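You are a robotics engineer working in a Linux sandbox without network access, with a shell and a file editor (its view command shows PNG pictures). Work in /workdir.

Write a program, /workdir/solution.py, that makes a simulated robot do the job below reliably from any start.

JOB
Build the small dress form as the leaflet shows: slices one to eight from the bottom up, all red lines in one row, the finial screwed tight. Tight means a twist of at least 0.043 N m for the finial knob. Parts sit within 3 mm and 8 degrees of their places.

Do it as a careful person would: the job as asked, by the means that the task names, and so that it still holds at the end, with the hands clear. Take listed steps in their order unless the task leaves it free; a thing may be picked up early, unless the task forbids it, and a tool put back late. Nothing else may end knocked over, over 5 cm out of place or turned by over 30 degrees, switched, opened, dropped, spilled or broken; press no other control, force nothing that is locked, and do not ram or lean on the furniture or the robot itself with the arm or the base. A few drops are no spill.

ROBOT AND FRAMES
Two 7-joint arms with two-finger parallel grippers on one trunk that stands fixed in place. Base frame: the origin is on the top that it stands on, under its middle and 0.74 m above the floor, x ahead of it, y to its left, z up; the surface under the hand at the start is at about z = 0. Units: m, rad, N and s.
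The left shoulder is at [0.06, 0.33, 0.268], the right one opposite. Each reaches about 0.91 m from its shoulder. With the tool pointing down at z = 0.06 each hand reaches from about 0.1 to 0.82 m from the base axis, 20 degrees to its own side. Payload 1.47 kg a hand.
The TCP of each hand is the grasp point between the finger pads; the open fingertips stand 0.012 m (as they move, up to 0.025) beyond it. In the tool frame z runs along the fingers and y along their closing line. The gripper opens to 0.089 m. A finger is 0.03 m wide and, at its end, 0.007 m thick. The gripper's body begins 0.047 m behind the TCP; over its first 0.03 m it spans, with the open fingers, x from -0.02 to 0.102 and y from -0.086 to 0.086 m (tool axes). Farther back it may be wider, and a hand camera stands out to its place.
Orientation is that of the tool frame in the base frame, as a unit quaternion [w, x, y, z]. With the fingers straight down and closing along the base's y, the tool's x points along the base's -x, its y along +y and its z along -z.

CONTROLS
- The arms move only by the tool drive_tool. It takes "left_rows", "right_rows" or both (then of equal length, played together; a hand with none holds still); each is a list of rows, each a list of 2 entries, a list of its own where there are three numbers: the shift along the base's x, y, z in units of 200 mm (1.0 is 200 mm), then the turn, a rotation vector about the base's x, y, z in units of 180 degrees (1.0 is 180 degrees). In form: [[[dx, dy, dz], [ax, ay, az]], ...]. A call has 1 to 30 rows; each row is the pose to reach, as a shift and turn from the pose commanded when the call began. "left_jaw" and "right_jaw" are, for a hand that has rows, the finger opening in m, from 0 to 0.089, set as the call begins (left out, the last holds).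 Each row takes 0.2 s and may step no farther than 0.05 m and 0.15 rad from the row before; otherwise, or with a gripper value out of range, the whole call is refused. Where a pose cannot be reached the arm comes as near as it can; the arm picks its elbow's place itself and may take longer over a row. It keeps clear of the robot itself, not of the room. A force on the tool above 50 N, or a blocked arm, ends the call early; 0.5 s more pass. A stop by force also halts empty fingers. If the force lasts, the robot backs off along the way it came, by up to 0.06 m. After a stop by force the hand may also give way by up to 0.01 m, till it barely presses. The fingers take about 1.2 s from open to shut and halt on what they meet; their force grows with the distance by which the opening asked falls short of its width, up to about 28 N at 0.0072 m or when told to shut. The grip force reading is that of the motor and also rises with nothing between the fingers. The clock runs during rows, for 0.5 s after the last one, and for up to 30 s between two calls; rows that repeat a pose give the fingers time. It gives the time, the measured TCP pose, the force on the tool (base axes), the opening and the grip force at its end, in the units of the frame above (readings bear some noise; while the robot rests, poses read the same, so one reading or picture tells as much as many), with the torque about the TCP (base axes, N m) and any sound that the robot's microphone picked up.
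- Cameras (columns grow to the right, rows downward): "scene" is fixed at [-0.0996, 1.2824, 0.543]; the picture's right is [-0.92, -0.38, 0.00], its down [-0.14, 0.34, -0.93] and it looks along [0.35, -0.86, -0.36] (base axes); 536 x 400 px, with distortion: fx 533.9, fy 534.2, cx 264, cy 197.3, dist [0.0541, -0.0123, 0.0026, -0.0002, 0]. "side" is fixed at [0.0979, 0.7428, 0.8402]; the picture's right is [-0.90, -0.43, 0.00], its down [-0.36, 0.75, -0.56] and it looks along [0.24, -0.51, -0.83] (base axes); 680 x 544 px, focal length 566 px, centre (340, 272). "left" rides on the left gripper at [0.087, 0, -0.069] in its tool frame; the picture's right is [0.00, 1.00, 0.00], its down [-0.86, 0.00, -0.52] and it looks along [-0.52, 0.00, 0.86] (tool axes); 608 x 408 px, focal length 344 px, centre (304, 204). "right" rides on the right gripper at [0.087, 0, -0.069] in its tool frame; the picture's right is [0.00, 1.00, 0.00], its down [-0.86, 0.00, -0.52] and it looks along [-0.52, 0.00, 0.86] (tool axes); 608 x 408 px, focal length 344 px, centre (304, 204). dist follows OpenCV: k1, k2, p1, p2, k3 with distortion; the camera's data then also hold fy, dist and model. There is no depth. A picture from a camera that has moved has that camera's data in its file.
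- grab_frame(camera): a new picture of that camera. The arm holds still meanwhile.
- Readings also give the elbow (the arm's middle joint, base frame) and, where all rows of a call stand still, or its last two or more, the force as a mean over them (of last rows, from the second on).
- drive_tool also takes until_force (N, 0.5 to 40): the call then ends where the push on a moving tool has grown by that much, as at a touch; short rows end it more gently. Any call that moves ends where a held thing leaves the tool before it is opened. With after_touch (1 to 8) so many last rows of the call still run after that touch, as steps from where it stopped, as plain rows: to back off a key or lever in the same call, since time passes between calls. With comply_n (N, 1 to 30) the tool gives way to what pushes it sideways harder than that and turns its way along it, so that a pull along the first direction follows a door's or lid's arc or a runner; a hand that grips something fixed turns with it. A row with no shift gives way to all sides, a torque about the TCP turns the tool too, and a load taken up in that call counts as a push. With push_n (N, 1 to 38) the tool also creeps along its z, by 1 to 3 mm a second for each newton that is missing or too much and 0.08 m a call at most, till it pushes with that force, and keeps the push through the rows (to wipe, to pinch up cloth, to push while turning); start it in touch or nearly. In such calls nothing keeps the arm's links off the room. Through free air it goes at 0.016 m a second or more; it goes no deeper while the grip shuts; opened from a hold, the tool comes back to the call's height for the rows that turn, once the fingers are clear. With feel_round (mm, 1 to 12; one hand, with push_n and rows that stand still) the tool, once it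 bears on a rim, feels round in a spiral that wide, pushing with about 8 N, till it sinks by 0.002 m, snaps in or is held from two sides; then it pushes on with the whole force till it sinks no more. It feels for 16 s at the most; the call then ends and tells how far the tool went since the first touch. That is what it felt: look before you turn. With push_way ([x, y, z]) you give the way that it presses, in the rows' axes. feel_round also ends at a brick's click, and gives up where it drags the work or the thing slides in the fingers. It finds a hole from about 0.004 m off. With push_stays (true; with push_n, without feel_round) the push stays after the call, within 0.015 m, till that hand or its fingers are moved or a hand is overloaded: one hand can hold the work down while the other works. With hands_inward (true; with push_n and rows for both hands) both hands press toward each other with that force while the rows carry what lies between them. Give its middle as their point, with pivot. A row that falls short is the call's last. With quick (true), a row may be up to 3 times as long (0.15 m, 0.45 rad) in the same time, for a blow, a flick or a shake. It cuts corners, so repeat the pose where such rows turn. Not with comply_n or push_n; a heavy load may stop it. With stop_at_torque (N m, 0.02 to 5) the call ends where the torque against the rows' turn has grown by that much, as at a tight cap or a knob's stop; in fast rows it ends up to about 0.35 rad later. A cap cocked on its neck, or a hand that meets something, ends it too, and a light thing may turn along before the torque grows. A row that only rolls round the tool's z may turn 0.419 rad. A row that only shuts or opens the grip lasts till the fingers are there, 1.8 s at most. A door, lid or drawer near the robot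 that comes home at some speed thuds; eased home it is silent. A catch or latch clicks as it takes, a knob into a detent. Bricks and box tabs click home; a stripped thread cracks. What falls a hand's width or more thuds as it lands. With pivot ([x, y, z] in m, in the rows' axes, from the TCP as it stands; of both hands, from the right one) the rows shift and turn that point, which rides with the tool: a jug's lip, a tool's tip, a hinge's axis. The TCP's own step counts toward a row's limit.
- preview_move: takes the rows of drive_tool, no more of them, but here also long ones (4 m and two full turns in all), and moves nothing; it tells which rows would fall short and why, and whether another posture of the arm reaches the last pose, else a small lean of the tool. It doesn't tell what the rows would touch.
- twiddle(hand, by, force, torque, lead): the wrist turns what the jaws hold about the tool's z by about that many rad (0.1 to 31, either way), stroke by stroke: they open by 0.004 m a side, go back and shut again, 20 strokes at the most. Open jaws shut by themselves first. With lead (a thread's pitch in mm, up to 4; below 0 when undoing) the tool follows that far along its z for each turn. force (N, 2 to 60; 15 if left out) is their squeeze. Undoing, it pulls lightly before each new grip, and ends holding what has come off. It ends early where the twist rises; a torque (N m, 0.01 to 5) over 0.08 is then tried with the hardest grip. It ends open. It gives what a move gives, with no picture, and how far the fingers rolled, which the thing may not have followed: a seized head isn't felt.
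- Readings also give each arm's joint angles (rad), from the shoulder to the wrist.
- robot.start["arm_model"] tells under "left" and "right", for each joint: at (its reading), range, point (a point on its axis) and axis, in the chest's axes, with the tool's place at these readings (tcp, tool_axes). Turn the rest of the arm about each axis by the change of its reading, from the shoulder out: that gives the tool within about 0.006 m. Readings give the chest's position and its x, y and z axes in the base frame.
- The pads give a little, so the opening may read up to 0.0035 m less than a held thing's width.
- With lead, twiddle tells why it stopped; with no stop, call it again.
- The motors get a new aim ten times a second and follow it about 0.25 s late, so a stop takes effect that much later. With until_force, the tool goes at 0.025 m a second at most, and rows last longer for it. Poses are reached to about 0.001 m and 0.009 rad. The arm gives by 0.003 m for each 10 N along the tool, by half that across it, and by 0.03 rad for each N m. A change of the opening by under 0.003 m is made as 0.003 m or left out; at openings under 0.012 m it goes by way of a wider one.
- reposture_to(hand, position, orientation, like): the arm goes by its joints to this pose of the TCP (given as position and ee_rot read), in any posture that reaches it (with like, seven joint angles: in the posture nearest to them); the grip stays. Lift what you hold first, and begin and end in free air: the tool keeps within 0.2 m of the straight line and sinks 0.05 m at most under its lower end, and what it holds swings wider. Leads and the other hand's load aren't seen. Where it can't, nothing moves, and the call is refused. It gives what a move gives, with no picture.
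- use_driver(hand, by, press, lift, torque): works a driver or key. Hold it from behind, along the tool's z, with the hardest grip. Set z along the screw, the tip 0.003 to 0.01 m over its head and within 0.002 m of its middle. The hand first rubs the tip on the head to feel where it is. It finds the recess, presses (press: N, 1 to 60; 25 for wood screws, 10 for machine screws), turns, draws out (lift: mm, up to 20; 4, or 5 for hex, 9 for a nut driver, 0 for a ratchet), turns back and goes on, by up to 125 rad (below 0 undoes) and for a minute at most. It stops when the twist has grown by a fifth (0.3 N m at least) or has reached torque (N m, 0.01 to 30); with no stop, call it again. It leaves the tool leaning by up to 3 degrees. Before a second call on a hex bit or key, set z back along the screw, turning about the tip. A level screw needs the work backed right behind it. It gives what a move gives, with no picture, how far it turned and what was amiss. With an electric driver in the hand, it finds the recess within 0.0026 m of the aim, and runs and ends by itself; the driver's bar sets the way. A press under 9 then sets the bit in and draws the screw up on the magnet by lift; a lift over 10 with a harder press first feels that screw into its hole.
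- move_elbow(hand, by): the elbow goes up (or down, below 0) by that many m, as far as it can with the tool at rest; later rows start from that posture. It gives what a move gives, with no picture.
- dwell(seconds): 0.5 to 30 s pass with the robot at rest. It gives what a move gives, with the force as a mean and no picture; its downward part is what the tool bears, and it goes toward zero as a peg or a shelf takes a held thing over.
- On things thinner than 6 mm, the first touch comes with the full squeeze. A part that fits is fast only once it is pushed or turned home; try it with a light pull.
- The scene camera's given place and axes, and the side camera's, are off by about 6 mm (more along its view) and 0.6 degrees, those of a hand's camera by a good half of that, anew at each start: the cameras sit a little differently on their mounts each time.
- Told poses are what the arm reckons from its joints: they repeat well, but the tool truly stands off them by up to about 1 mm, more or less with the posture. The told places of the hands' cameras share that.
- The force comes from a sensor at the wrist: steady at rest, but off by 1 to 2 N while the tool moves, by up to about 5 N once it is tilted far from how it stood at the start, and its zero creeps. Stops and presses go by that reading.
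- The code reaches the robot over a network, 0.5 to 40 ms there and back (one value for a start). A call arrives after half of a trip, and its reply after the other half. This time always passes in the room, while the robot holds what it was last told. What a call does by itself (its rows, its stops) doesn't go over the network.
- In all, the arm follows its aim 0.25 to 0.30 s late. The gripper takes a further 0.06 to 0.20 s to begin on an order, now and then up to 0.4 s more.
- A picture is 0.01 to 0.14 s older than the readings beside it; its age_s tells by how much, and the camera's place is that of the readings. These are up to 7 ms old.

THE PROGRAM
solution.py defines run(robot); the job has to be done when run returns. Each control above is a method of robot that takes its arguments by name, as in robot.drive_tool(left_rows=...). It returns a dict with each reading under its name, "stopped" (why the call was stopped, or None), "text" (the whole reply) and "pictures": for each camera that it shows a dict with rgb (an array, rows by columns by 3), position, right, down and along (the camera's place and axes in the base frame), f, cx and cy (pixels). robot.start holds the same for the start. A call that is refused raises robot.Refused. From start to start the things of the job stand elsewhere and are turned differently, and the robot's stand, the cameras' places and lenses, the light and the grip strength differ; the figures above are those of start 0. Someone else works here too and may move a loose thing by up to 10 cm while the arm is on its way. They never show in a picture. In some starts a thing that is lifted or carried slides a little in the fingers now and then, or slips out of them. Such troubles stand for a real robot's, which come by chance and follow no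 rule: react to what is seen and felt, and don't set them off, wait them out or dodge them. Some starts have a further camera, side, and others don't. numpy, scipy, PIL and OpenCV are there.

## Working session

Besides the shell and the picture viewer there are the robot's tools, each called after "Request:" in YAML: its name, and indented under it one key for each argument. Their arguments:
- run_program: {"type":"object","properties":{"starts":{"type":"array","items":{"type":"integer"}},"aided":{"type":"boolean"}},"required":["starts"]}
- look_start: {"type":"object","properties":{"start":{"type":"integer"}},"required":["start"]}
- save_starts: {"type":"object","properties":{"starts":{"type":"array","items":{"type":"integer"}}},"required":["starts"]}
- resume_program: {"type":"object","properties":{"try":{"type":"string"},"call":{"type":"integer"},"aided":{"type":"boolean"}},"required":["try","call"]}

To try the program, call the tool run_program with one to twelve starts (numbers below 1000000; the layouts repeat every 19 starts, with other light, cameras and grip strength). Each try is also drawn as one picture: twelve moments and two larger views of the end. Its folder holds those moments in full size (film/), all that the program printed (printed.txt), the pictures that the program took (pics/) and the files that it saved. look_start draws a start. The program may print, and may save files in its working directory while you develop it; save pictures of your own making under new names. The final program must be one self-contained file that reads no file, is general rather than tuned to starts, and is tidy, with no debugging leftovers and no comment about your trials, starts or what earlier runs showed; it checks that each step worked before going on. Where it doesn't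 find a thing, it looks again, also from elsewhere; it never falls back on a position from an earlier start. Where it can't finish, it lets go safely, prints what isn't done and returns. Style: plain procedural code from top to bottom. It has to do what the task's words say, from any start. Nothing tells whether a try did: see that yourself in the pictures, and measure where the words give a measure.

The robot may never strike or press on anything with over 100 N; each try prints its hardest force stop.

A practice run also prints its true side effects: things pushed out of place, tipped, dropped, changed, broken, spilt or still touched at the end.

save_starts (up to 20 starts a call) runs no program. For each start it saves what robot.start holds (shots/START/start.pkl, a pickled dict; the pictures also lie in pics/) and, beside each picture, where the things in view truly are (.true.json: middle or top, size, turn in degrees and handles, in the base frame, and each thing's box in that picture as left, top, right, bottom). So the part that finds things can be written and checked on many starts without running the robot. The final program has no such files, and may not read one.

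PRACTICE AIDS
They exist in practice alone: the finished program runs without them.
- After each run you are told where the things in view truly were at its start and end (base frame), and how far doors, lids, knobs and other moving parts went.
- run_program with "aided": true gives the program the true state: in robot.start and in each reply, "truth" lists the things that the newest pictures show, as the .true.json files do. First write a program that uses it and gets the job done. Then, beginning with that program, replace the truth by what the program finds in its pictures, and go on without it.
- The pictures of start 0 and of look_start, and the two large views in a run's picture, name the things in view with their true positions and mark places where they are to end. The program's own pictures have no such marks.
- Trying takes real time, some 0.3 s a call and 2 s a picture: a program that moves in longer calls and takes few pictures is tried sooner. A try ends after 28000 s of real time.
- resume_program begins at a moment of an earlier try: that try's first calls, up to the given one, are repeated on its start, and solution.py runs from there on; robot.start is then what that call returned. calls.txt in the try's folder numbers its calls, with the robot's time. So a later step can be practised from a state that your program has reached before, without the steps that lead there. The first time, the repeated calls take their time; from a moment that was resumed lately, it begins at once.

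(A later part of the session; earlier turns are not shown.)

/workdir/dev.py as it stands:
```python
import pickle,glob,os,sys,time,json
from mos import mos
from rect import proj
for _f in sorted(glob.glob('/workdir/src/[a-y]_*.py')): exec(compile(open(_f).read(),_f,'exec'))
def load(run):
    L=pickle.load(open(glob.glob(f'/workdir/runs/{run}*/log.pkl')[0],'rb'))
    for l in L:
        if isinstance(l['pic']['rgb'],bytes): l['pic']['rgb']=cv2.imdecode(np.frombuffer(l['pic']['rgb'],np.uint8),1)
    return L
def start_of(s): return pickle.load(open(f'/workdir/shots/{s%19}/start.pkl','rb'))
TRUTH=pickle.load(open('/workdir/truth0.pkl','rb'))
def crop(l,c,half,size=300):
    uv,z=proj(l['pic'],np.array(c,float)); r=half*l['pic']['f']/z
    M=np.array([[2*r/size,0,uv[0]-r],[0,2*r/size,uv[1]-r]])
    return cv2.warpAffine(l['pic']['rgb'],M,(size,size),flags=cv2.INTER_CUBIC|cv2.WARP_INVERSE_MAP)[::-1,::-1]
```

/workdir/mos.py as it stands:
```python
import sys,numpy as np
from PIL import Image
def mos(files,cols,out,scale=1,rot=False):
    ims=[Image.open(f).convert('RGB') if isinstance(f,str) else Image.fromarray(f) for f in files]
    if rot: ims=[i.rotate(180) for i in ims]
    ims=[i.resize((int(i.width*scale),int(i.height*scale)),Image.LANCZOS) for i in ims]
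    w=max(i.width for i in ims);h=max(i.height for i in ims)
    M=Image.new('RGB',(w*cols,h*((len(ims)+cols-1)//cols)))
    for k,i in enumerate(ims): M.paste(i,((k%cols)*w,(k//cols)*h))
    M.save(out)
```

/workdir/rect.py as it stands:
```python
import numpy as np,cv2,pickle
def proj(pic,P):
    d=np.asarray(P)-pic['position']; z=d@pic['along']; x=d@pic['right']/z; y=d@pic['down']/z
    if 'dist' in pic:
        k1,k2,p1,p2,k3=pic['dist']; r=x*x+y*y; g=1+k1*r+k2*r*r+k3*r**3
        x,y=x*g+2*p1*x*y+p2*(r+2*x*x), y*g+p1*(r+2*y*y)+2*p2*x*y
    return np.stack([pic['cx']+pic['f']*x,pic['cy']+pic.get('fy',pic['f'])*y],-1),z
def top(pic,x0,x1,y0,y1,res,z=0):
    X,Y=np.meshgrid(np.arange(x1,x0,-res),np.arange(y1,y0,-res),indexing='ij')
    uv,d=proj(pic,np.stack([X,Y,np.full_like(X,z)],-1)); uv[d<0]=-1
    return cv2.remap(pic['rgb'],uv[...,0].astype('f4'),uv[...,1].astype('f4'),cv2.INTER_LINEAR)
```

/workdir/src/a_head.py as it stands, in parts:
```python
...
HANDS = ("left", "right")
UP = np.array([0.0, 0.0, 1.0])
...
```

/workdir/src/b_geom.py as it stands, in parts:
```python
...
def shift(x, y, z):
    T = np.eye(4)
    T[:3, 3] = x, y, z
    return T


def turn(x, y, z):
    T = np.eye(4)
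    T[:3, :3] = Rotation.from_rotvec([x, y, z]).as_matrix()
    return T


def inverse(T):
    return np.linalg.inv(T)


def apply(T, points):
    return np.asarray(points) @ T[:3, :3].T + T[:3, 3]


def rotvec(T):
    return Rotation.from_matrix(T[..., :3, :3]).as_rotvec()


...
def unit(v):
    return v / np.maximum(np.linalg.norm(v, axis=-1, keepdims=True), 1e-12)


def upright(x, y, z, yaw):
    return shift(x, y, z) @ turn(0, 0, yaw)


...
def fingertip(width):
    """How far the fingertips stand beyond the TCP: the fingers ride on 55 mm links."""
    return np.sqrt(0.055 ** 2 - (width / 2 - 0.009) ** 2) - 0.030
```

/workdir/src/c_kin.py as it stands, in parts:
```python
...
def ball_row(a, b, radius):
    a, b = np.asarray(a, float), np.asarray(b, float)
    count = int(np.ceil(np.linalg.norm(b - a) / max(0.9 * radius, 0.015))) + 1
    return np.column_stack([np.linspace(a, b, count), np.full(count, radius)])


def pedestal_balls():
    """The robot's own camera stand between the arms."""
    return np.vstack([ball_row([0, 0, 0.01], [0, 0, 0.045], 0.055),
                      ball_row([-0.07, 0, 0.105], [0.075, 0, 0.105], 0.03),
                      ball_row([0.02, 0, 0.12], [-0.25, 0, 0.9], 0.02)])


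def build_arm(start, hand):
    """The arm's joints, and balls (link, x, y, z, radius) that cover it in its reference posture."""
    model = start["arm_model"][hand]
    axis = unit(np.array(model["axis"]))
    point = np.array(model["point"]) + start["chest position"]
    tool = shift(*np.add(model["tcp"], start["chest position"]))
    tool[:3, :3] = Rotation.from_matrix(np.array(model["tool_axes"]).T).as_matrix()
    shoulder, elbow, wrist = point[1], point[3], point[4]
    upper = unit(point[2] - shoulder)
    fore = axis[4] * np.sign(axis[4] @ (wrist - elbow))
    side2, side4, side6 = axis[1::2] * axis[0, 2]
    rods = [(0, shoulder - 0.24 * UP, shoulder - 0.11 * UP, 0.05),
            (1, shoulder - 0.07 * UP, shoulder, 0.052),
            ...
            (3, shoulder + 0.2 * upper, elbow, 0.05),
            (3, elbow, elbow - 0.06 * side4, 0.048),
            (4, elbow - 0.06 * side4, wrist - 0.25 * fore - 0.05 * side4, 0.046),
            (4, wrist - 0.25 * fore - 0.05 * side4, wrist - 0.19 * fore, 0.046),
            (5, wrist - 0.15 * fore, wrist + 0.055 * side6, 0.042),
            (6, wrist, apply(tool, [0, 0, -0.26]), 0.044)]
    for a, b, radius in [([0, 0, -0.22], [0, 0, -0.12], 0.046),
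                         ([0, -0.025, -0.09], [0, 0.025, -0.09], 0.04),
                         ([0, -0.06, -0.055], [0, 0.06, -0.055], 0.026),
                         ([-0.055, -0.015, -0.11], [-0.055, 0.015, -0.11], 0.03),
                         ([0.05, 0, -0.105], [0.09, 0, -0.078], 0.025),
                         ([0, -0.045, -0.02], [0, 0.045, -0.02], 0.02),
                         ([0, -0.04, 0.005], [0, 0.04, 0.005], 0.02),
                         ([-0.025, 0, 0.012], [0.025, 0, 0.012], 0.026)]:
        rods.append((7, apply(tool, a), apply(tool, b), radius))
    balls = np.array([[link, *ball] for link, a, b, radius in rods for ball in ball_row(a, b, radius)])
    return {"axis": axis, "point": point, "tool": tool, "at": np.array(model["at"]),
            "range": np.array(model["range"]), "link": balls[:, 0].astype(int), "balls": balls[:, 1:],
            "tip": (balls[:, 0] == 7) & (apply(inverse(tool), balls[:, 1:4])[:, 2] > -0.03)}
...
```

View /workdir/v/a.png

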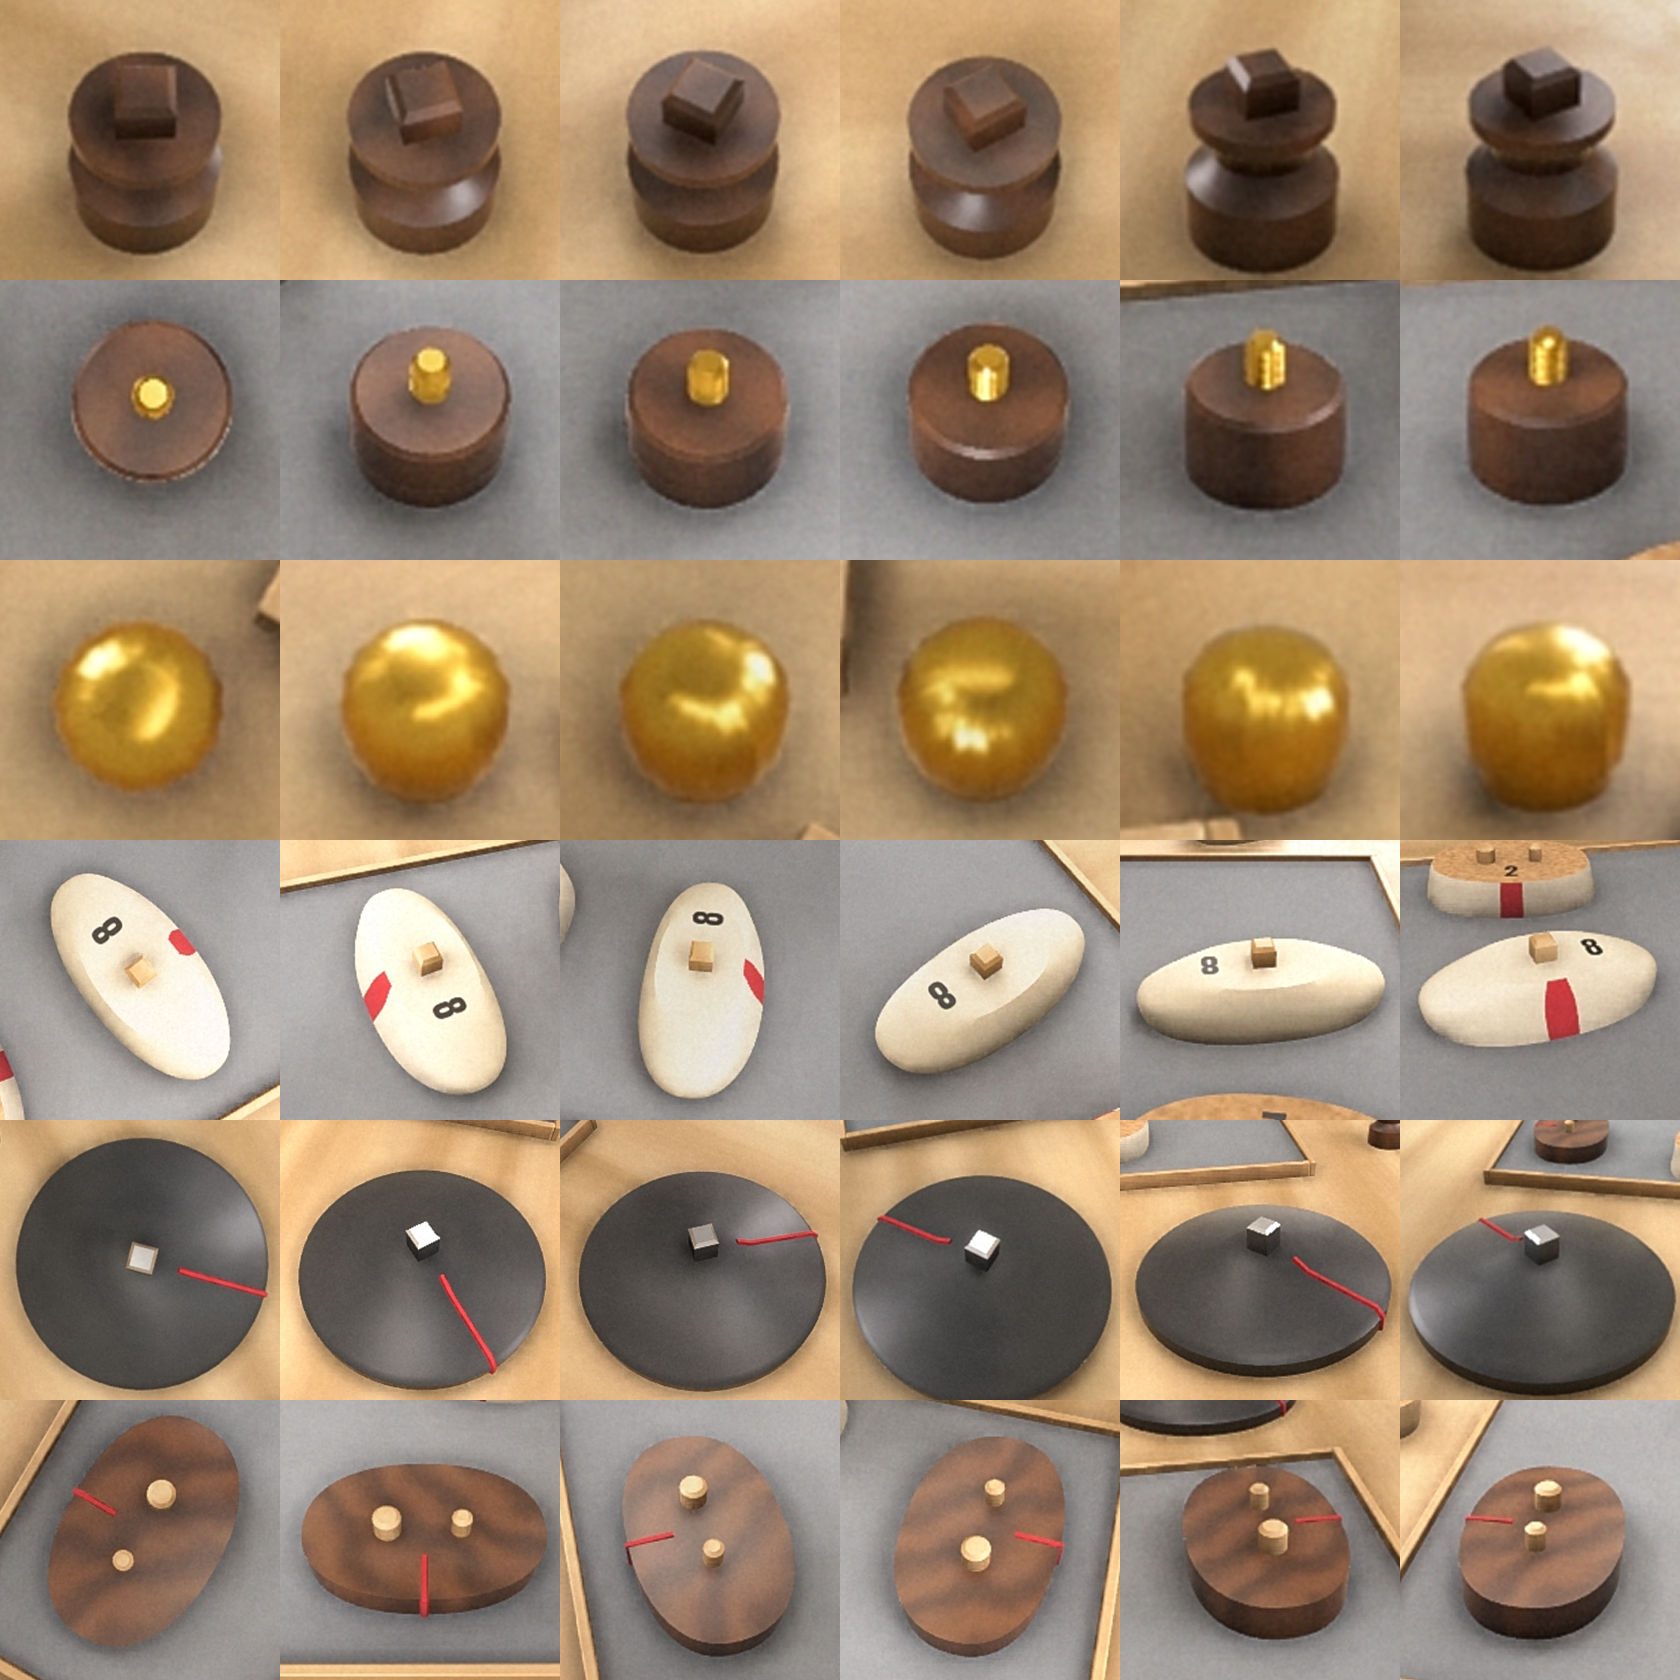

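```bash
cd /workdir; python3 - <<'E'
s=open('/workdir/src/c_kin.py').read()
s=s.replace('''ball_row([0, 0, 0.01], [0, 0, 0.045], 0.055),
                      ball_row([-0.07, 0, 0.105], [0.075, 0, 0.105], 0.03),
                      ball_row([0.02, 0, 0.12], [-0.25, 0, 0.9], 0.02)])''','''ball_row([0, 0, 0.005], [0, 0, 0.04], 0.052),
                      ball_row([-0.065, 0.014, 0.095], [0.064, 0.014, 0.095], 0.017),
                      ball_row([-0.065, -0.014, 0.095], [0.064, -0.014, 0.095], 0.017),
                      ball_row([0.005, 0, 0.11], [-0.24, 0, 0.9], 0.02)])''')
s=s.replace('([-0.055, -0.015, -0.11], [-0.055, 0.015, -0.11], 0.03)','([-0.047, -0.01, -0.11], [-0.047, 0.01, -0.11], 0.028)')
s=s.replace('([0.05, 0, -0.105], [0.09, 0, -0.078], 0.025),','([0.04, 0, -0.12], [0.08, 0, -0.095], 0.013),\n                         ([0.093, 0, -0.082], [0.093, 0, -0.082], 0.023),')
s=s.replace('([0, -0.06, -0.055], [0, 0.06, -0.055], 0.026)','([0, -0.064, -0.06], [0, 0.064, -0.06], 0.025)')
open('/workdir/src/c_kin.py','w').write(s)
E
cat > src/f_fit.py <<'E'

# ---------------------------------------------------------------- fitting a part's outline to pictures

MOUNT = shift(0.0868, 0, -0.0694) @ turn(0, -0.5425, 0) @ turn(0, 0, np.pi / 2)
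RED = np.array([0.75, -1.25, 0.5], np.float32)


def make_view(picture, hand, jaw):
    told = np.eye(4)
    told[:3, :3] = Rotation.from_matrix(np.column_stack([picture[k] for k in ("right", "down", "along")])).as_matrix()
    told[:3, 3] = picture["position"]
    return {"rgb": picture["rgb"].astype(np.float32), "f": picture["f"], "centre": (picture["cx"], picture["cy"]),
            "tool": told @ inverse(MOUNT), "mount": MOUNT, "hand": hand, "jaw": jaw, "covers": []}


def camera_of(view):
    return view["tool"] @ view["mount"]


def project(view, points, T=np.eye(4)):
    local = apply(inverse(camera_of(view)) @ T, points)
    return local[..., :2] / np.maximum(local[..., 2:], 0.005) * view["f"] + view["centre"]


def cast(view, pixel, z):
    """The point at height z that a pixel shows."""
    camera = camera_of(view)
    ray = camera[:3, :3] @ np.append((np.asarray(pixel) - view["centre"]) / view["f"], 1)
    return camera[:3, 3] + ray * (z - camera[2, 3]) / min(ray[2], -1e-6)


def pixels(image, places):
    flat = np.asarray(places, np.float32).reshape(-1, 2)
    padded = np.resize(flat, (len(flat) // 1024 + 1, 1024, 2))
    values = cv2.remap(image, padded, None, cv2.INTER_LINEAR, borderMode=cv2.BORDER_REPLICATE)
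    return values.reshape(-1, *image.shape[2:])[:len(flat)].reshape(*np.shape(places)[:-1], *image.shape[2:])


def hull_of(places):
    return cv2.convexHull(places.astype(np.float32), returnPoints=False)[:, 0]


def depth_inside(hull, places):
    """How deep pixels lie inside a convex polygon (negative outside)."""
    inward = unit((np.roll(hull, -1, 0) - hull)[:, ::-1] * [-1, 1])
    return (places @ inward.T - (hull * inward).sum(1)).min(1)


def finger_covers(view):
    """Polygons that the two fingers hide."""
    tip, half = fingertip(view["jaw"]), view["jaw"] / 2
    covers = []
    for side in (-1, 1):
        corners = [[x, side * (half + y), tip + z] for x in (-0.016, 0.016)
                   for y, z in ((0, 0), (0.007, 0), (0, -0.05), (0.016, -0.05))]
        places = project(view, corners, view["tool"])
        covers.append(places[hull_of(places)])
    return covers


def in_sight(view, places, margin=3.0):
    size = np.array(view["rgb"].shape[1::-1])
    seen = np.all((places > margin) & (places < size - 1 - margin), axis=1)
    for cover in finger_covers(view) + view["covers"]:
        seen &= depth_inside(cover, places) < -margin
    return seen


def outline(view, model, T, spacing=3.0):
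    """Points on the part's visible edges: their place on the part, pixel, normal in the picture and kind."""
    vertices = model["vertices"]
    places = project(view, vertices, T)
    eye = apply(inverse(T), camera_of(view)[:3, 3])
    ends, kinds, owners, hulls = [], [], [], []
    for number, piece in enumerate(model["pieces"]):
        hull = piece["index"][hull_of(places[piece["index"]])]
        sight = unit(eye - vertices[piece["edges"][:, 0]])
        facing = np.einsum("ek,efk->ef", sight, piece["normals"]).min(1) > 0.12
        ends += [np.column_stack([hull, np.roll(hull, -1)]), piece["edges"][facing]]
        kinds += [np.zeros(len(hull), int), piece["kinds"][facing]]
        owners.append(np.full(len(hull) + facing.sum(), number))
        hulls.append(places[hull])
    ends, kinds, owners = np.vstack(ends), np.concatenate(kinds), np.concatenate(owners)
    along = places[ends[:, 1]] - places[ends[:, 0]]
    length = np.linalg.norm(along, axis=1)
    passed = np.cumsum(length)
    marks = np.arange(min(spacing, passed[-1]) / 2, passed[-1], max(spacing, passed[-1] / 600))
    edge = np.searchsorted(passed, marks)
    part = (1 - (passed[edge] - marks) / length[edge])[:, None]
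    ends, kinds, owners = ends[edge], kinds[edge], owners[edge]
    points = vertices[ends[:, 0]] * (1 - part) + vertices[ends[:, 1]] * part
    places = project(view, points, T)
    seen = in_sight(view, places)
    for number, hull in enumerate(hulls[1:], 1):
        seen &= (owners >= number) | (depth_inside(hull, places) < -1.5)
    normals = unit(along[edge][:, ::-1] * [1, -1])
    return {"points": points[seen], "places": places[seen], "normals": normals[seen], "red": kinds[seen] == 2,
            "owners": owners[seen], "share": seen.mean(), "ends": ends[seen], "part": part[seen], "kinds": kinds[seen]}


def edge_profiles(view, line, reach):
    """The strength of colour steps along each normal, every half pixel within reach."""
    offsets = np.arange(-reach - 2, reach + 2.1, 0.5)
    across = line["normals"][:, ::-1] * [1, -1]
    places = (line["places"][:, None, None] + offsets[:, None, None] * line["normals"][:, None, None]
              + np.array([-1.2, 0, 1.2])[:, None] * across[:, None, None])
    colours = pixels(view["rgb"], places).mean(2)
    taps = np.arange(-4, 5) * np.exp(-np.arange(-4, 5) ** 2 / 4.5)
    steps = np.lib.stride_tricks.sliding_window_view(colours, 9, axis=1) @ (2 * taps / (taps @ np.arange(-4, 5)))
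    strength = np.where(line["red"][:, None], np.maximum(steps @ RED, 0), np.linalg.norm(steps, axis=2))
    level = colours.mean((1, 2))[:, None]
    return offsets[4:-4], strength * np.sqrt(150 / (level + 30))


def find_edges(view, line, reach):
    """For each outline point, the pixel of the likeliest edge nearby, and a weight."""
    offsets, strength = edge_profiles(view, line, reach)
    before, here, after = strength[:, :-2], strength[:, 1:-1], strength[:, 2:]
    merit = np.where((here >= before) & (here > after), here ** 0.7 * np.exp(-(offsets[1:-1] / reach) ** 2), 0)
    rows, best = np.arange(len(merit)), merit.argmax(1)
    before, here, after = before[rows, best], here[rows, best], after[rows, best]
    offset = offsets[1:-1][best] + 0.25 * (before - after) / np.minimum(before - 2 * here + after, -1e-6)
    weight = (merit[rows, best] > 0) * here ** 2 / (here ** 2 + 8.0 ** 2)
    return line["places"] + np.clip(offset, -reach, reach)[:, None] * line["normals"], weight
E
cat > shape.py <<'E'
from dev import *
def oval(z,a,front,back,nf=2.,nb=2.,n=64,cx=0):
    t=(np.arange(n)+0.5)*2*np.pi/n; c,s=np.cos(t),np.sin(t); p=np.where(s<0,nf,nb); b=np.where(s<0,front,back)
    r=(np.abs(c)**p+np.abs(s)**p)**(-1/p)
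    return np.column_stack([cx+a*r*c,b*r*s,np.full(n,z)])
def turned(prof,x=0,y=0,n=32): return np.array([oval(z,r,r,r,n=n)+[x,y,0] for z,r in prof])
def square(z0,z1,h,ch,y=0):
    return np.array([[[sx*w,y+sy*w,z] for sx,sy in((1,1),(-1,1),(-1,-1),(1,-1))] for z,w in((z0,h),(z1-ch,h),(z1,h-ch))],float)
def solid(pieces,reds=()):
    V=[];out=[];n0=0
    for rings in pieces:
        K,N,_=rings.shape; idx=n0+np.arange(K*N).reshape(K,N); nxt=np.roll(idx,-1,1)
        rr=np.roll(rings,-1,1); side=unit(np.cross(rr[1:]-rings[:-1],rings[1:]-rr[:-1]))
        above=np.concatenate([side[1:],np.tile(UP,(1,N,1))])
        E=np.vstack([np.stack([idx[1:],nxt[1:]],-1).reshape(-1,2),np.stack([idx[:-1],idx[1:]],-1).reshape(-1,2)])
        Nn=np.vstack([np.stack([side,above],2).reshape(-1,2,3),np.stack([side,np.roll(side,1,1)],2).reshape(-1,2,3)])
        sharp=(Nn[:,0]*Nn[:,1]).sum(1)<0.75
        out.append({'index':idx.ravel(),'edges':E[sharp],'normals':Nn[sharp],'kinds':np.ones(sharp.sum(),int)}); V.append(rings.reshape(-1,3)); n0+=K*N
    for path,half in reds:   # path: (y,z) from the bottom up along the front
        path=np.array(path,float); d=np.diff(path,axis=0); nn=unit(np.column_stack([0*d[:,0],-d[:,1],d[:,0]]))
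        for sg in(1,-1):
            V.append(np.column_stack([np.full(len(path),sg*half),path])); i=n0+np.arange(len(path)); n0+=len(path)
            E=np.column_stack([i[:-1],i[1:]])[:,::sg]; p=out[0]
            p['edges']=np.vstack([p['edges'],E]); p['normals']=np.vstack([p['normals'],np.stack([nn,nn],1)]); p['kinds']=np.append(p['kinds'],[2]*len(E))
    return {'vertices':np.vstack(V)/1000,'pieces':out}
def pegs(z,p): return [turned([(z,r),(z+p['ph']-p['pc'],r),(z+p['ph'],r-p['pc'])],x,p['py'],16) for x,r in((-p['px'],p['r1']),(p['px'],p['r2']))]
SEC=lambda p,k:[p[k+'a'],p[k+'f'],p[k+'b'],p[k+'nf'],p[k+'nb']]
def sec0(k,a,f,b): return {k+'a':a,k+'f':f,k+'b':b,k+'nf':2.2,k+'nb':2.2}
PEG={'px':12,'r1':4.5,'r2':3.3,'ph':8,'pc':1,'py':0}
def slice_(p):
    lo,hi=np.array(SEC(p,'0')),np.array(SEC(p,'1')); bul=np.array([p['ma'],p['mf'],p['mb'],0,0])
    S=[(18*u,lo+(hi-lo)*u+bul*4*u*(1-u)) for u in(0,.25,.5,.75,1)]
    return solid([np.array([oval(z,*s) for z,s in S])]+pegs(18,p),[([(-s[1],z) for z,s in S],p['red'])])
def plate(p):
    s=SEC(p,'1'); return solid([np.array([oval(0,*s),oval(12,*s)])]+pegs(12,p),[([(-s[1]-p['up'],0),(-s[1]-p['up'],12+p['up']),(-p['ry'],12+p['up'])],p['red'])])
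def shoulder(p):
    S=[(z,[p[f'a{i}'],p[f'f{i}'],p[f'b{i}'],p['n'],p['n']]) for i,z in enumerate((0,4,8,12,15,18))]
    return solid([np.array([oval(z,*s) for z,s in S]),square(18,26,p['h'],p['c'],0)],[([(-s[1],z) for z,s in S[:4]],p['red'])])
def foot(p):
    return solid([turned([(0,p['r']),(p['z1'],p['r']),(p['z1']+p['dz'],p['r2']),(18,12)],n=72),square(18,30,p['h'],p['c'])],[([(-52,p['l0']),(-24,p['l1']),(-17,p['l2'])],p['red'])])
def stem(p):
    return solid([turned([(0,p['r']),(p['z1'],p['r']),(p['z2'],p['w'])]),turned([(p['z2'],p['w']),(p['z3'],p['r2']),(28,p['r2'])]),square(28,36,p['h'],p['c'])])
def neck(p):
    return solid([turned([(0,p['r']),(p['z']-p['c'],p['r']),(p['z'],p['r']-p['c'])]),turned([(p['z'],p['s']),(23,p['s']),(24,p['s']-1)],n=16)])
def finial(p): return solid([turned([(z,p[f'r{i}']) for i,z in enumerate((0,4,8,12,15,18,20))]+[(p['top'],2)])])
def sl(lo,hi): return (slice_,{**sec0('0',*lo),**sec0('1',*hi),'ma':0,'mf':0,'mb':0,'red':4,**PEG})
SH={'thigh slice':sl((40,26,26),(42,28,28)),'hip slice':sl((42,28,28),(38.5,26,26)),'high hip slice':sl((38.5,26,26),(31,21,21)),'waist slice':sl((31,21,21),(29,20,20)),
'midriff slice':sl((29,20,20),(33,24,23)),'bust slice':sl((33,24,23),(37.5,29,25)),'chest slice':sl((37.5,29,25),(43,23,23)),
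'oval plate':(plate,{**sec0('1',40,26,26),**PEG,'up':0.3,'ry':11,'red':1.2}),
'shoulder slice':(shoulder,{**{f'a{i}':v for i,v in enumerate((43,44.5,43,38,31,22))},**{f'{k}{i}':v for k in'fb' for i,v in enumerate((23,22,20,17,15,11))},'n':2.2,'h':5,'c':1,'red':4}),
'dress form foot':(foot,{'r':55,'z1':5,'dz':2,'r2':53,'h':5.5,'c':1,'l0':8,'l1':15,'l2':18,'red':1.2}),
'turned stem':(stem,{'r':14,'z1':12,'z2':19,'w':8,'z3':27,'r2':13,'h':5,'c':1}),
'neck block':(neck,{'r':13,'z':16,'c':1,'s':3}),
'finial knob':(finial,{**{f'r{i}':v for i,v in enumerate((8,10,11,11,10.3,8,5))},'top':21})}
def views_of(L,pred=lambda l:True):
    out=[]
    for l in L:
        if l['cam'] in HANDS and pred(l):
            v=make_view(l['pic'],l['cam'],l['read'][l['cam']+'_grip_width']); v['tag']=l['tag']; v['l']=l; out.append(v)
    return out
def draw(v,line,tgt=None,w=None,size=400,half=None):
    c=(line['places'].min(0)+line['places'].max(0))/2; r=half or (np.ptp(line['places'],axis=0).max()*0.6+4); k=size/(2*r)
    im=cv2.warpAffine(v['rgb'],np.array([[1/k,0,c[0]-r],[0,1/k,c[1]-r]]),(size,size),flags=cv2.INTER_CUBIC|cv2.WARP_INVERSE_MAP).clip(0,255).astype(np.uint8)
    for i,p in enumerate(line['places']):
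        q=((p-c+r)*k*16).astype(int); cv2.circle(im,tuple(q),16,(0,255,255) if line['red'][i] else (0,255,0),-1,cv2.LINE_AA,4)
        if tgt is not None and w[i]>0.2: cv2.line(im,tuple(q),tuple(((tgt[i]-c+r)*k*16).astype(int)),(255,0,255),1,cv2.LINE_AA,4)
    return im[::-1,::-1]
def tpose(t): return upright(t['centre'][0],t['centre'][1],t['foot_top_z'][0],np.radians(t['yaw']))
E
python3 -c "
from shape import *
L=load('006_start4')+load('006_start12')
M=[]
for l in L:
    h=l['cam']; T=shift(*l['read'][h+'_position']); T[:3,:3]=Rotation.from_quat(np.roll(l['read'][h+'_ee_rot'],-1)).as_matrix()
    v=make_view(l['pic'],h,0.08); D=inverse(T)@v['tool']; M.append([*D[:3,3]*1000,*rotvec(D)*1000])
print(np.mean(M,0).round(2),np.std(M,0).round(2), set(l['pic']['f'] for l in L), L[0]['pic'].keys())
V=views_of(load('006_start4')); ims=[]
for n,(fn,p) in SH.items():
    v=[v for v in V if v['tag']==n][1]; line=outline(v,fn(p),tpose(TRUTH[4][n])); ims.append(draw(v,line,size=300))
mos(ims,5,'v/a.png')
"
```

```text
[ 0.09  0.    0.1   0.09 -0.91 -0.05] [0.5  0.21 0.65 1.06 1.16 0.92] {344.4} dict_keys(['position', 'right', 'down', 'along', 'f', 'cx', 'cy', 'age_s', 'rgb'])
```

View /workdir/v/a.png

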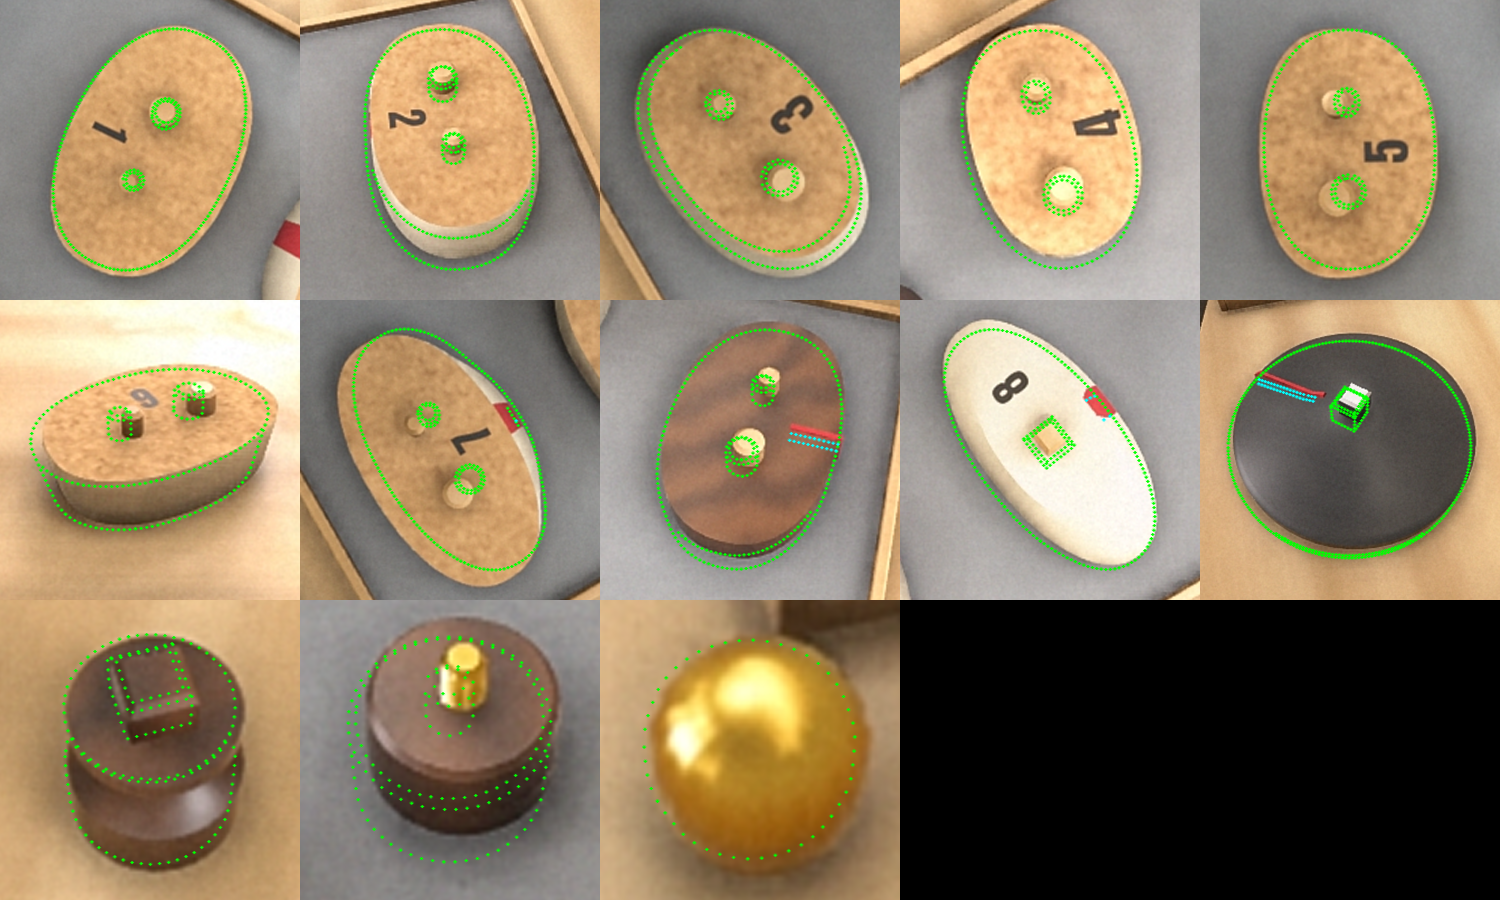

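```bash
cd /workdir; python3 - <<'E'
s=open('shape.py').read()
s=s.replace("[(z,r),(z+p['ph']-p['pc'],r),(z+p['ph'],r-p['pc'])]","[(z,r),(z+p['ph'],r-p['pc'])]").replace("'ph':8,'pc':1,","'ph':7.6,'pc':0.3,")
s=s.replace("for z,w in((z0,h),(z1-ch,h),(z1,h-ch))]","for z,w in((z0,h),(z1-ch,h))]")
s=s.replace("[(0,p['r']),(p['z']-p['c'],p['r']),(p['z'],p['r']-p['c'])]","[(0,p['r']),(p['z'],p['r']-p['c'])]").replace("{'r':13,'z':16,'c':1,'s':3}","{'r':13,'z':15.5,'c':0.2,'s':3}")
s=s.replace("turned([(p['z'],p['s']),(23,p['s']),(24,p['s']-1)],n=16)","turned([(16,p['s']),(23.5,p['s']-0.2)],n=16)")
s=s.replace("(p['z3'],p['r2']),(28,p['r2'])]","(p['z3'],p['r2'])]").replace("'z3':27,","'z3':28,").replace("'h':5,'c':1","'h':4.5,'c':0.6")
open('shape.py','w').write(s)
E
cat > ba.py <<'E'
from shape import *
def nud(x): return shift(*x[:3])@turn(*x[3:])
runs=[('006_start4',4),('006_start12',12)]
V=[];POSE={};MT={}
for r,s in runs:
    for v in views_of(load(r),lambda l:l['tag'] not in('ped','hand')): v['s']=s; v['tool0']=v['tool']; v['dx']=np.zeros(6); V.append(v)
    for n in SH: POSE[s,n]=tpose(TRUTH[s][n])
    for h in HANDS: MT[s,h]=np.zeros(6)
P={n:dict(p) for n,(f,p) in SH.items()}
pairs=[]
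for i,v in enumerate(V):
    for n in SH:
        uv=project(v,[[0,0,0.01]],POSE[v['s'],n]); d=np.linalg.norm(camera_of(v)[:3,3]-POSE[v['s'],n][:3,3])
        if n==v['tag'] or (d<0.22 and in_sight(v,uv,50)[0]): pairs.append((i,n))
print(len(V),len(pairs))
off={};N=0
def add(k,n):
    global N; off[k]=np.arange(N,N+n); N+=n
for k in MT: add(('m',k),6)
for i in range(len(V)): add(('v',i),6)
for k in POSE: add(('p',k),3)
for n in P: add(('s',n),len(P[n]))
add('f',2); FK=np.zeros(2)
for it,(reach,shp) in enumerate([(10,0),(10,0),(8,0),(6,0),(6,1),(5,1),(4,1),(4,1),(3,1),(3,1),(2.5,1),(2.5,1),(2,1),(2,1)]):
    H=np.zeros((N,N)); g=np.zeros(N); M={};dV={}; st={n:[] for n in P}
    for n in P:
        fn=SH[n][0]; M[n]=fn(P[n]); dV[n]=np.stack([(fn({**P[n],k:P[n][k]+1e-3})['vertices']-M[n]['vertices'])/1e-3 for k in P[n]],-1)
    for i,n in pairs:
        v=V[i]; s=v['s']; v['mount']=MOUNT@nud(MT[s,v['hand']]); v['tool']=v['tool0']@nud(v['dx']); T=POSE[s,n]
        line=outline(v,M[n],T)
        if len(line['points'])<10: continue
        tgt,w=find_edges(v,line,reach); e=((tgt-line['places'])*line['normals']).sum(1); w=w/(1+(e/(reach*0.25))**2)**2
        if reach>5: w=w*(line['owners']==0)
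        st[n].append(np.column_stack([e,w,line['owners'],line['kinds']]))
        C=inverse(camera_of(v)); X=apply(C@T,line['points']); nn=line['normals']
        G=v['f']/X[:,2:]*np.column_stack([nn,-(nn*X[:,:2]).sum(1)/X[:,2]])
        Jm=-np.hstack([G,np.cross(X,G)]); Xt=apply(v['mount'],X); Gt=G@v['mount'][:3,:3].T; Jv=-np.hstack([Gt,np.cross(Xt,Gt)])
        Gl=G@(C@T)[:3,:3]; Jp=np.column_stack([Gl[:,:2],np.cross(line['points'],Gl)[:,2]])
        D=dV[n][line['ends'][:,0]]*(1-line['part'][...,None])+dV[n][line['ends'][:,1]]*line['part'][...,None]; Js=np.einsum('ek,ekp->ep',Gl,D)*shp
        u=X[:,:2]/X[:,2:]; rad=(u*nn).sum(1)*v['f']; Jf=np.column_stack([rad,rad*(u*u).sum(1)])
        J=np.hstack([Jm,Jv,Jp,Js,Jf*0]); ix=np.concatenate([off['m',(s,v['hand'])],off['v',i],off['p',(s,n)],off['s',n],off['f']]); w=w/0.8**2
        H[np.ix_(ix,ix)]+=J.T@(J*w[:,None]); g[ix]+=J.T@(w*e)
    def prior(ix,sig,cur): H[ix,ix]+=1/np.square(sig); g[ix]-=cur/np.square(sig)
    for k in MT: prior(off['m',k],np.array([.005]*3+[.008]*3),MT[k])
    for i,v in enumerate(V): prior(off['v',i],np.array([.0005]*3+[.0015]*3),v['dx'])
    for k in POSE: prior(off['p',k],np.array([.002,.002,.02]),0)
    for n in P: prior(off['s',n],0.3,0); prior(off['s',n],3.,np.array([P[n][k]-SH[n][1][k] for k in P[n]]))
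    prior(off['f'],1,0)
    d=np.linalg.solve(H,g)
    for k in MT: MT[k]=MT[k]+d[off['m',k]]
    for i,v in enumerate(V): v['dx']=v['dx']+d[off['v',i]]
    for k in POSE: x=d[off['p',k]]; POSE[k]=POSE[k]@upright(x[0],x[1],0,x[2])
    for n in P:
        for k,x in zip(P[n],d[off['s',n]]): P[n][k]+=x
for k in MT: print(k,(MT[k]*1000).round(1))
print('view dx',(np.std([v['dx'] for v in V],0)*1000).round(2))
for n in P:
    a=np.vstack(st[n]); rms=lambda m:np.sqrt((a[m,0]**2*a[m,1]).sum()/max(a[m,1].sum(),1e-9))
    print(n,'rms %.2f w %.2f | pegs %.2f w %.2f'%(rms(a[:,2]==0),a[a[:,2]==0,1].mean(),rms(a[:,2]>0),a[a[:,2]>0,1].mean() if (a[:,2]>0).any() else 0),' '.join(f'{k}={x:.2f}' for k,x in P[n].items()))
    print('    ',[((inverse(tpose(TRUTH[s][n]))@POSE[s,n])[:2,3]*1000).round(1).tolist()+[round(np.degrees(rotvec(inverse(tpose(TRUTH[s][n]))@POSE[s,n])[2]),1).item()] for r,s in runs])
pickle.dump((P,POSE,MT,[v['dx'] for v in V]),open('ba.pkl','wb'))
ims=[]
for n in P:
    for v in [v for v in V if v['tag']==n and v['s']==4][0:3:2]:
        line=outline(v,SH[n][0](P[n]),POSE[4,n]); ims.append(draw(v,line,size=320))
mos(ims,6,'v/a.png')
E
time python3 ba.py
```

```text
252 334
(4, 'left') [ 2.4 -0.9 -1.4 11.1 -5.3  0.2]
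(4, 'right') [0.4 1.4 5.2 4.9 0.8 3.1]
(12, 'left') [ -0.4  -6.6  -1.9 -47.4   8.1  -2.9]
(12, 'right') [-0.4  1.8 -2.5 -1.8  2.  -1.8]
view dx [0.69 0.53 0.49 0.51 0.59 0.4 ]
thigh slice rms 0.17 w 0.63 | pegs 0.20 w 0.49 0a=39.94 0f=24.93 0b=27.11 0nf=2.27 0nb=2.28 1a=41.64 1f=25.73 1b=29.91 1nf=2.26 1nb=2.29 ma=1.25 mf=0.80 mb=1.12 red=5.14 px=12.04 r1=4.46 r2=3.13 ph=6.65 pc=-0.13 py=0.10
     [[-0.5, -1.4, -0.2], [0.6, -2.1, 0.1]]
hip slice rms 0.24 w 0.32 | pegs 0.37 w 0.15 0a=41.70 0f=26.11 0b=28.44 0nf=2.29 0nb=2.31 1a=38.10 1f=24.98 1b=26.80 1nf=2.28 1nb=2.22 ma=0.87 mf=0.78 mb=1.10 red=5.01 px=11.97 r1=4.21 r2=3.01 ph=7.04 pc=-0.12 py=-0.12
     [[0.3, -1.0, -0.1], [-0.5, -0.7, 1.8]]
high hip slice rms 0.19 w 0.60 | pegs 0.20 w 0.52 0a=38.23 0f=24.75 0b=27.10 0nf=2.29 0nb=2.26 1a=30.99 1f=21.70 1b=20.32 1nf=2.27 1nb=2.26 ma=0.90 mf=0.40 mb=0.21 red=4.18 px=12.06 r1=4.55 r2=3.22 ph=6.58 pc=-0.03 py=-0.15
     [[0.0, -0.3, -0.0], [-0.1, -0.9, 0.2]]
waist slice rms 0.17 w 0.42 | pegs 0.21 w 0.36 0a=30.74 0f=21.40 0b=20.39 0nf=2.28 0nb=2.27 1a=28.33 1f=21.09 1b=19.03 1nf=2.26 1nb=2.28 ma=-0.20 mf=-0.24 mb=-0.33 red=3.56 px=11.98 r1=4.48 r2=3.17 ph=6.65 pc=-0.03 py=0.06
     [[-0.3, 1.1, 0.2], [-0.1, 0.1, 1.2]]
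midriff slice rms 0.15 w 0.67 | pegs 0.34 w 0.23 0a=28.58 0f=21.20 0b=19.07 0nf=2.31 0nb=2.28 1a=33.00 1f=26.59 1b=20.55 1nf=2.27 1nb=2.28 ma=0.77 mf=-0.72 mb=-0.32 red=3.82 px=12.04 r1=4.19 r2=2.86 ph=6.91 pc=-0.00 py=-0.53
     [[-0.4, 3.3, -0.2], [1.0, 3.3, 0.2]]
bust slice rms 0.29 w 0.18 | pegs 0.38 w 0.10 0a=32.80 0f=22.92 0b=22.78 0nf=2.42 0nb=2.56 1a=37.84 1f=29.32 1b=24.92 1nf=2.15 1nb=2.31 ma=-0.38 mf=0.11 mb=-0.03 red=4.20 px=11.94 r1=4.51 r2=3.19 ph=7.57 pc=0.06 py=0.34
     [[0.1, 1.2, -1.1], [0.6, -1.0, 0.5]]
chest slice rms 0.27 w 0.24 | pegs 0.37 w 0.11 0a=36.78 0f=30.66 0b=23.94 0nf=2.26 0nb=2.17 1a=42.52 1f=22.86 1b=23.19 1nf=2.16 1nb=2.34 ma=0.63 mf=0.25 mb=0.43 red=4.98 px=11.99 r1=4.17 r2=2.72 ph=7.90 pc=-0.08 py=-0.45
     [[0.1, 0.8, -0.2], [0.2, 3.0, 0.1]]
oval plate rms 0.18 w 0.38 | pegs 0.20 w 0.36 1a=39.92 1f=25.02 1b=26.95 1nf=2.28 1nb=2.27 px=11.97 r1=4.53 r2=3.21 ph=6.71 pc=-0.06 py=-0.09 up=0.28 ry=11.00 red=1.06
     [[-0.0, -0.7, -0.1], [0.2, -1.7, -0.4]]
shoulder slice rms 0.23 w 0.33 | pegs 0.28 w 0.25 a0=42.54 a1=44.48 a2=45.02 a3=40.81 a4=32.13 a5=22.05 f0=23.71 f1=21.92 f2=19.79 f3=17.88 f4=16.59 f5=11.72 b0=22.55 b1=22.03 b2=19.31 b3=16.64 b4=15.28 b5=11.02 n=2.30 h=4.06 c=1.32 red=5.50
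     [[0.2, 1.1, -0.1], [-0.3, -0.4, 0.9]]
dress form foot rms 0.17 w 0.53 | pegs 0.26 w 0.34 r=55.42 z1=5.77 dz=3.37 r2=52.09 h=5.13 c=2.51 l0=9.23 l1=13.13 l2=16.26 red=1.38
     [[-0.2, 0.3, 0.2], [-0.0, 0.2, 0.8]]
turned stem rms 0.17 w 0.70 | pegs 0.19 w 0.53 r=13.95 z1=12.63 z2=20.11 w=8.73 z3=27.57 r2=13.08 h=5.14 c=1.76
     [[0.2, 0.3, 0.0], [0.0, -0.2, 1.5]]
neck block rms 0.21 w 0.38 | pegs 0.34 w 0.21 r=12.69 z=15.00 c=0.16 s=2.78
     [[-0.2, 0.0, -0.9], [-0.3, 0.1, 0.6]]
finial knob rms 0.24 w 0.46 | pegs 0.00 w 0.00 r0=8.86 r1=9.71 r2=10.50 r3=10.90 r4=10.53 r5=9.10 r6=5.19 top=21.00
     [[0.1, -0.0, 0.3], [-0.6, -0.1, -1.0]]
real	0m28.003s
user	0m26.215s
sys	0m1.458s
```

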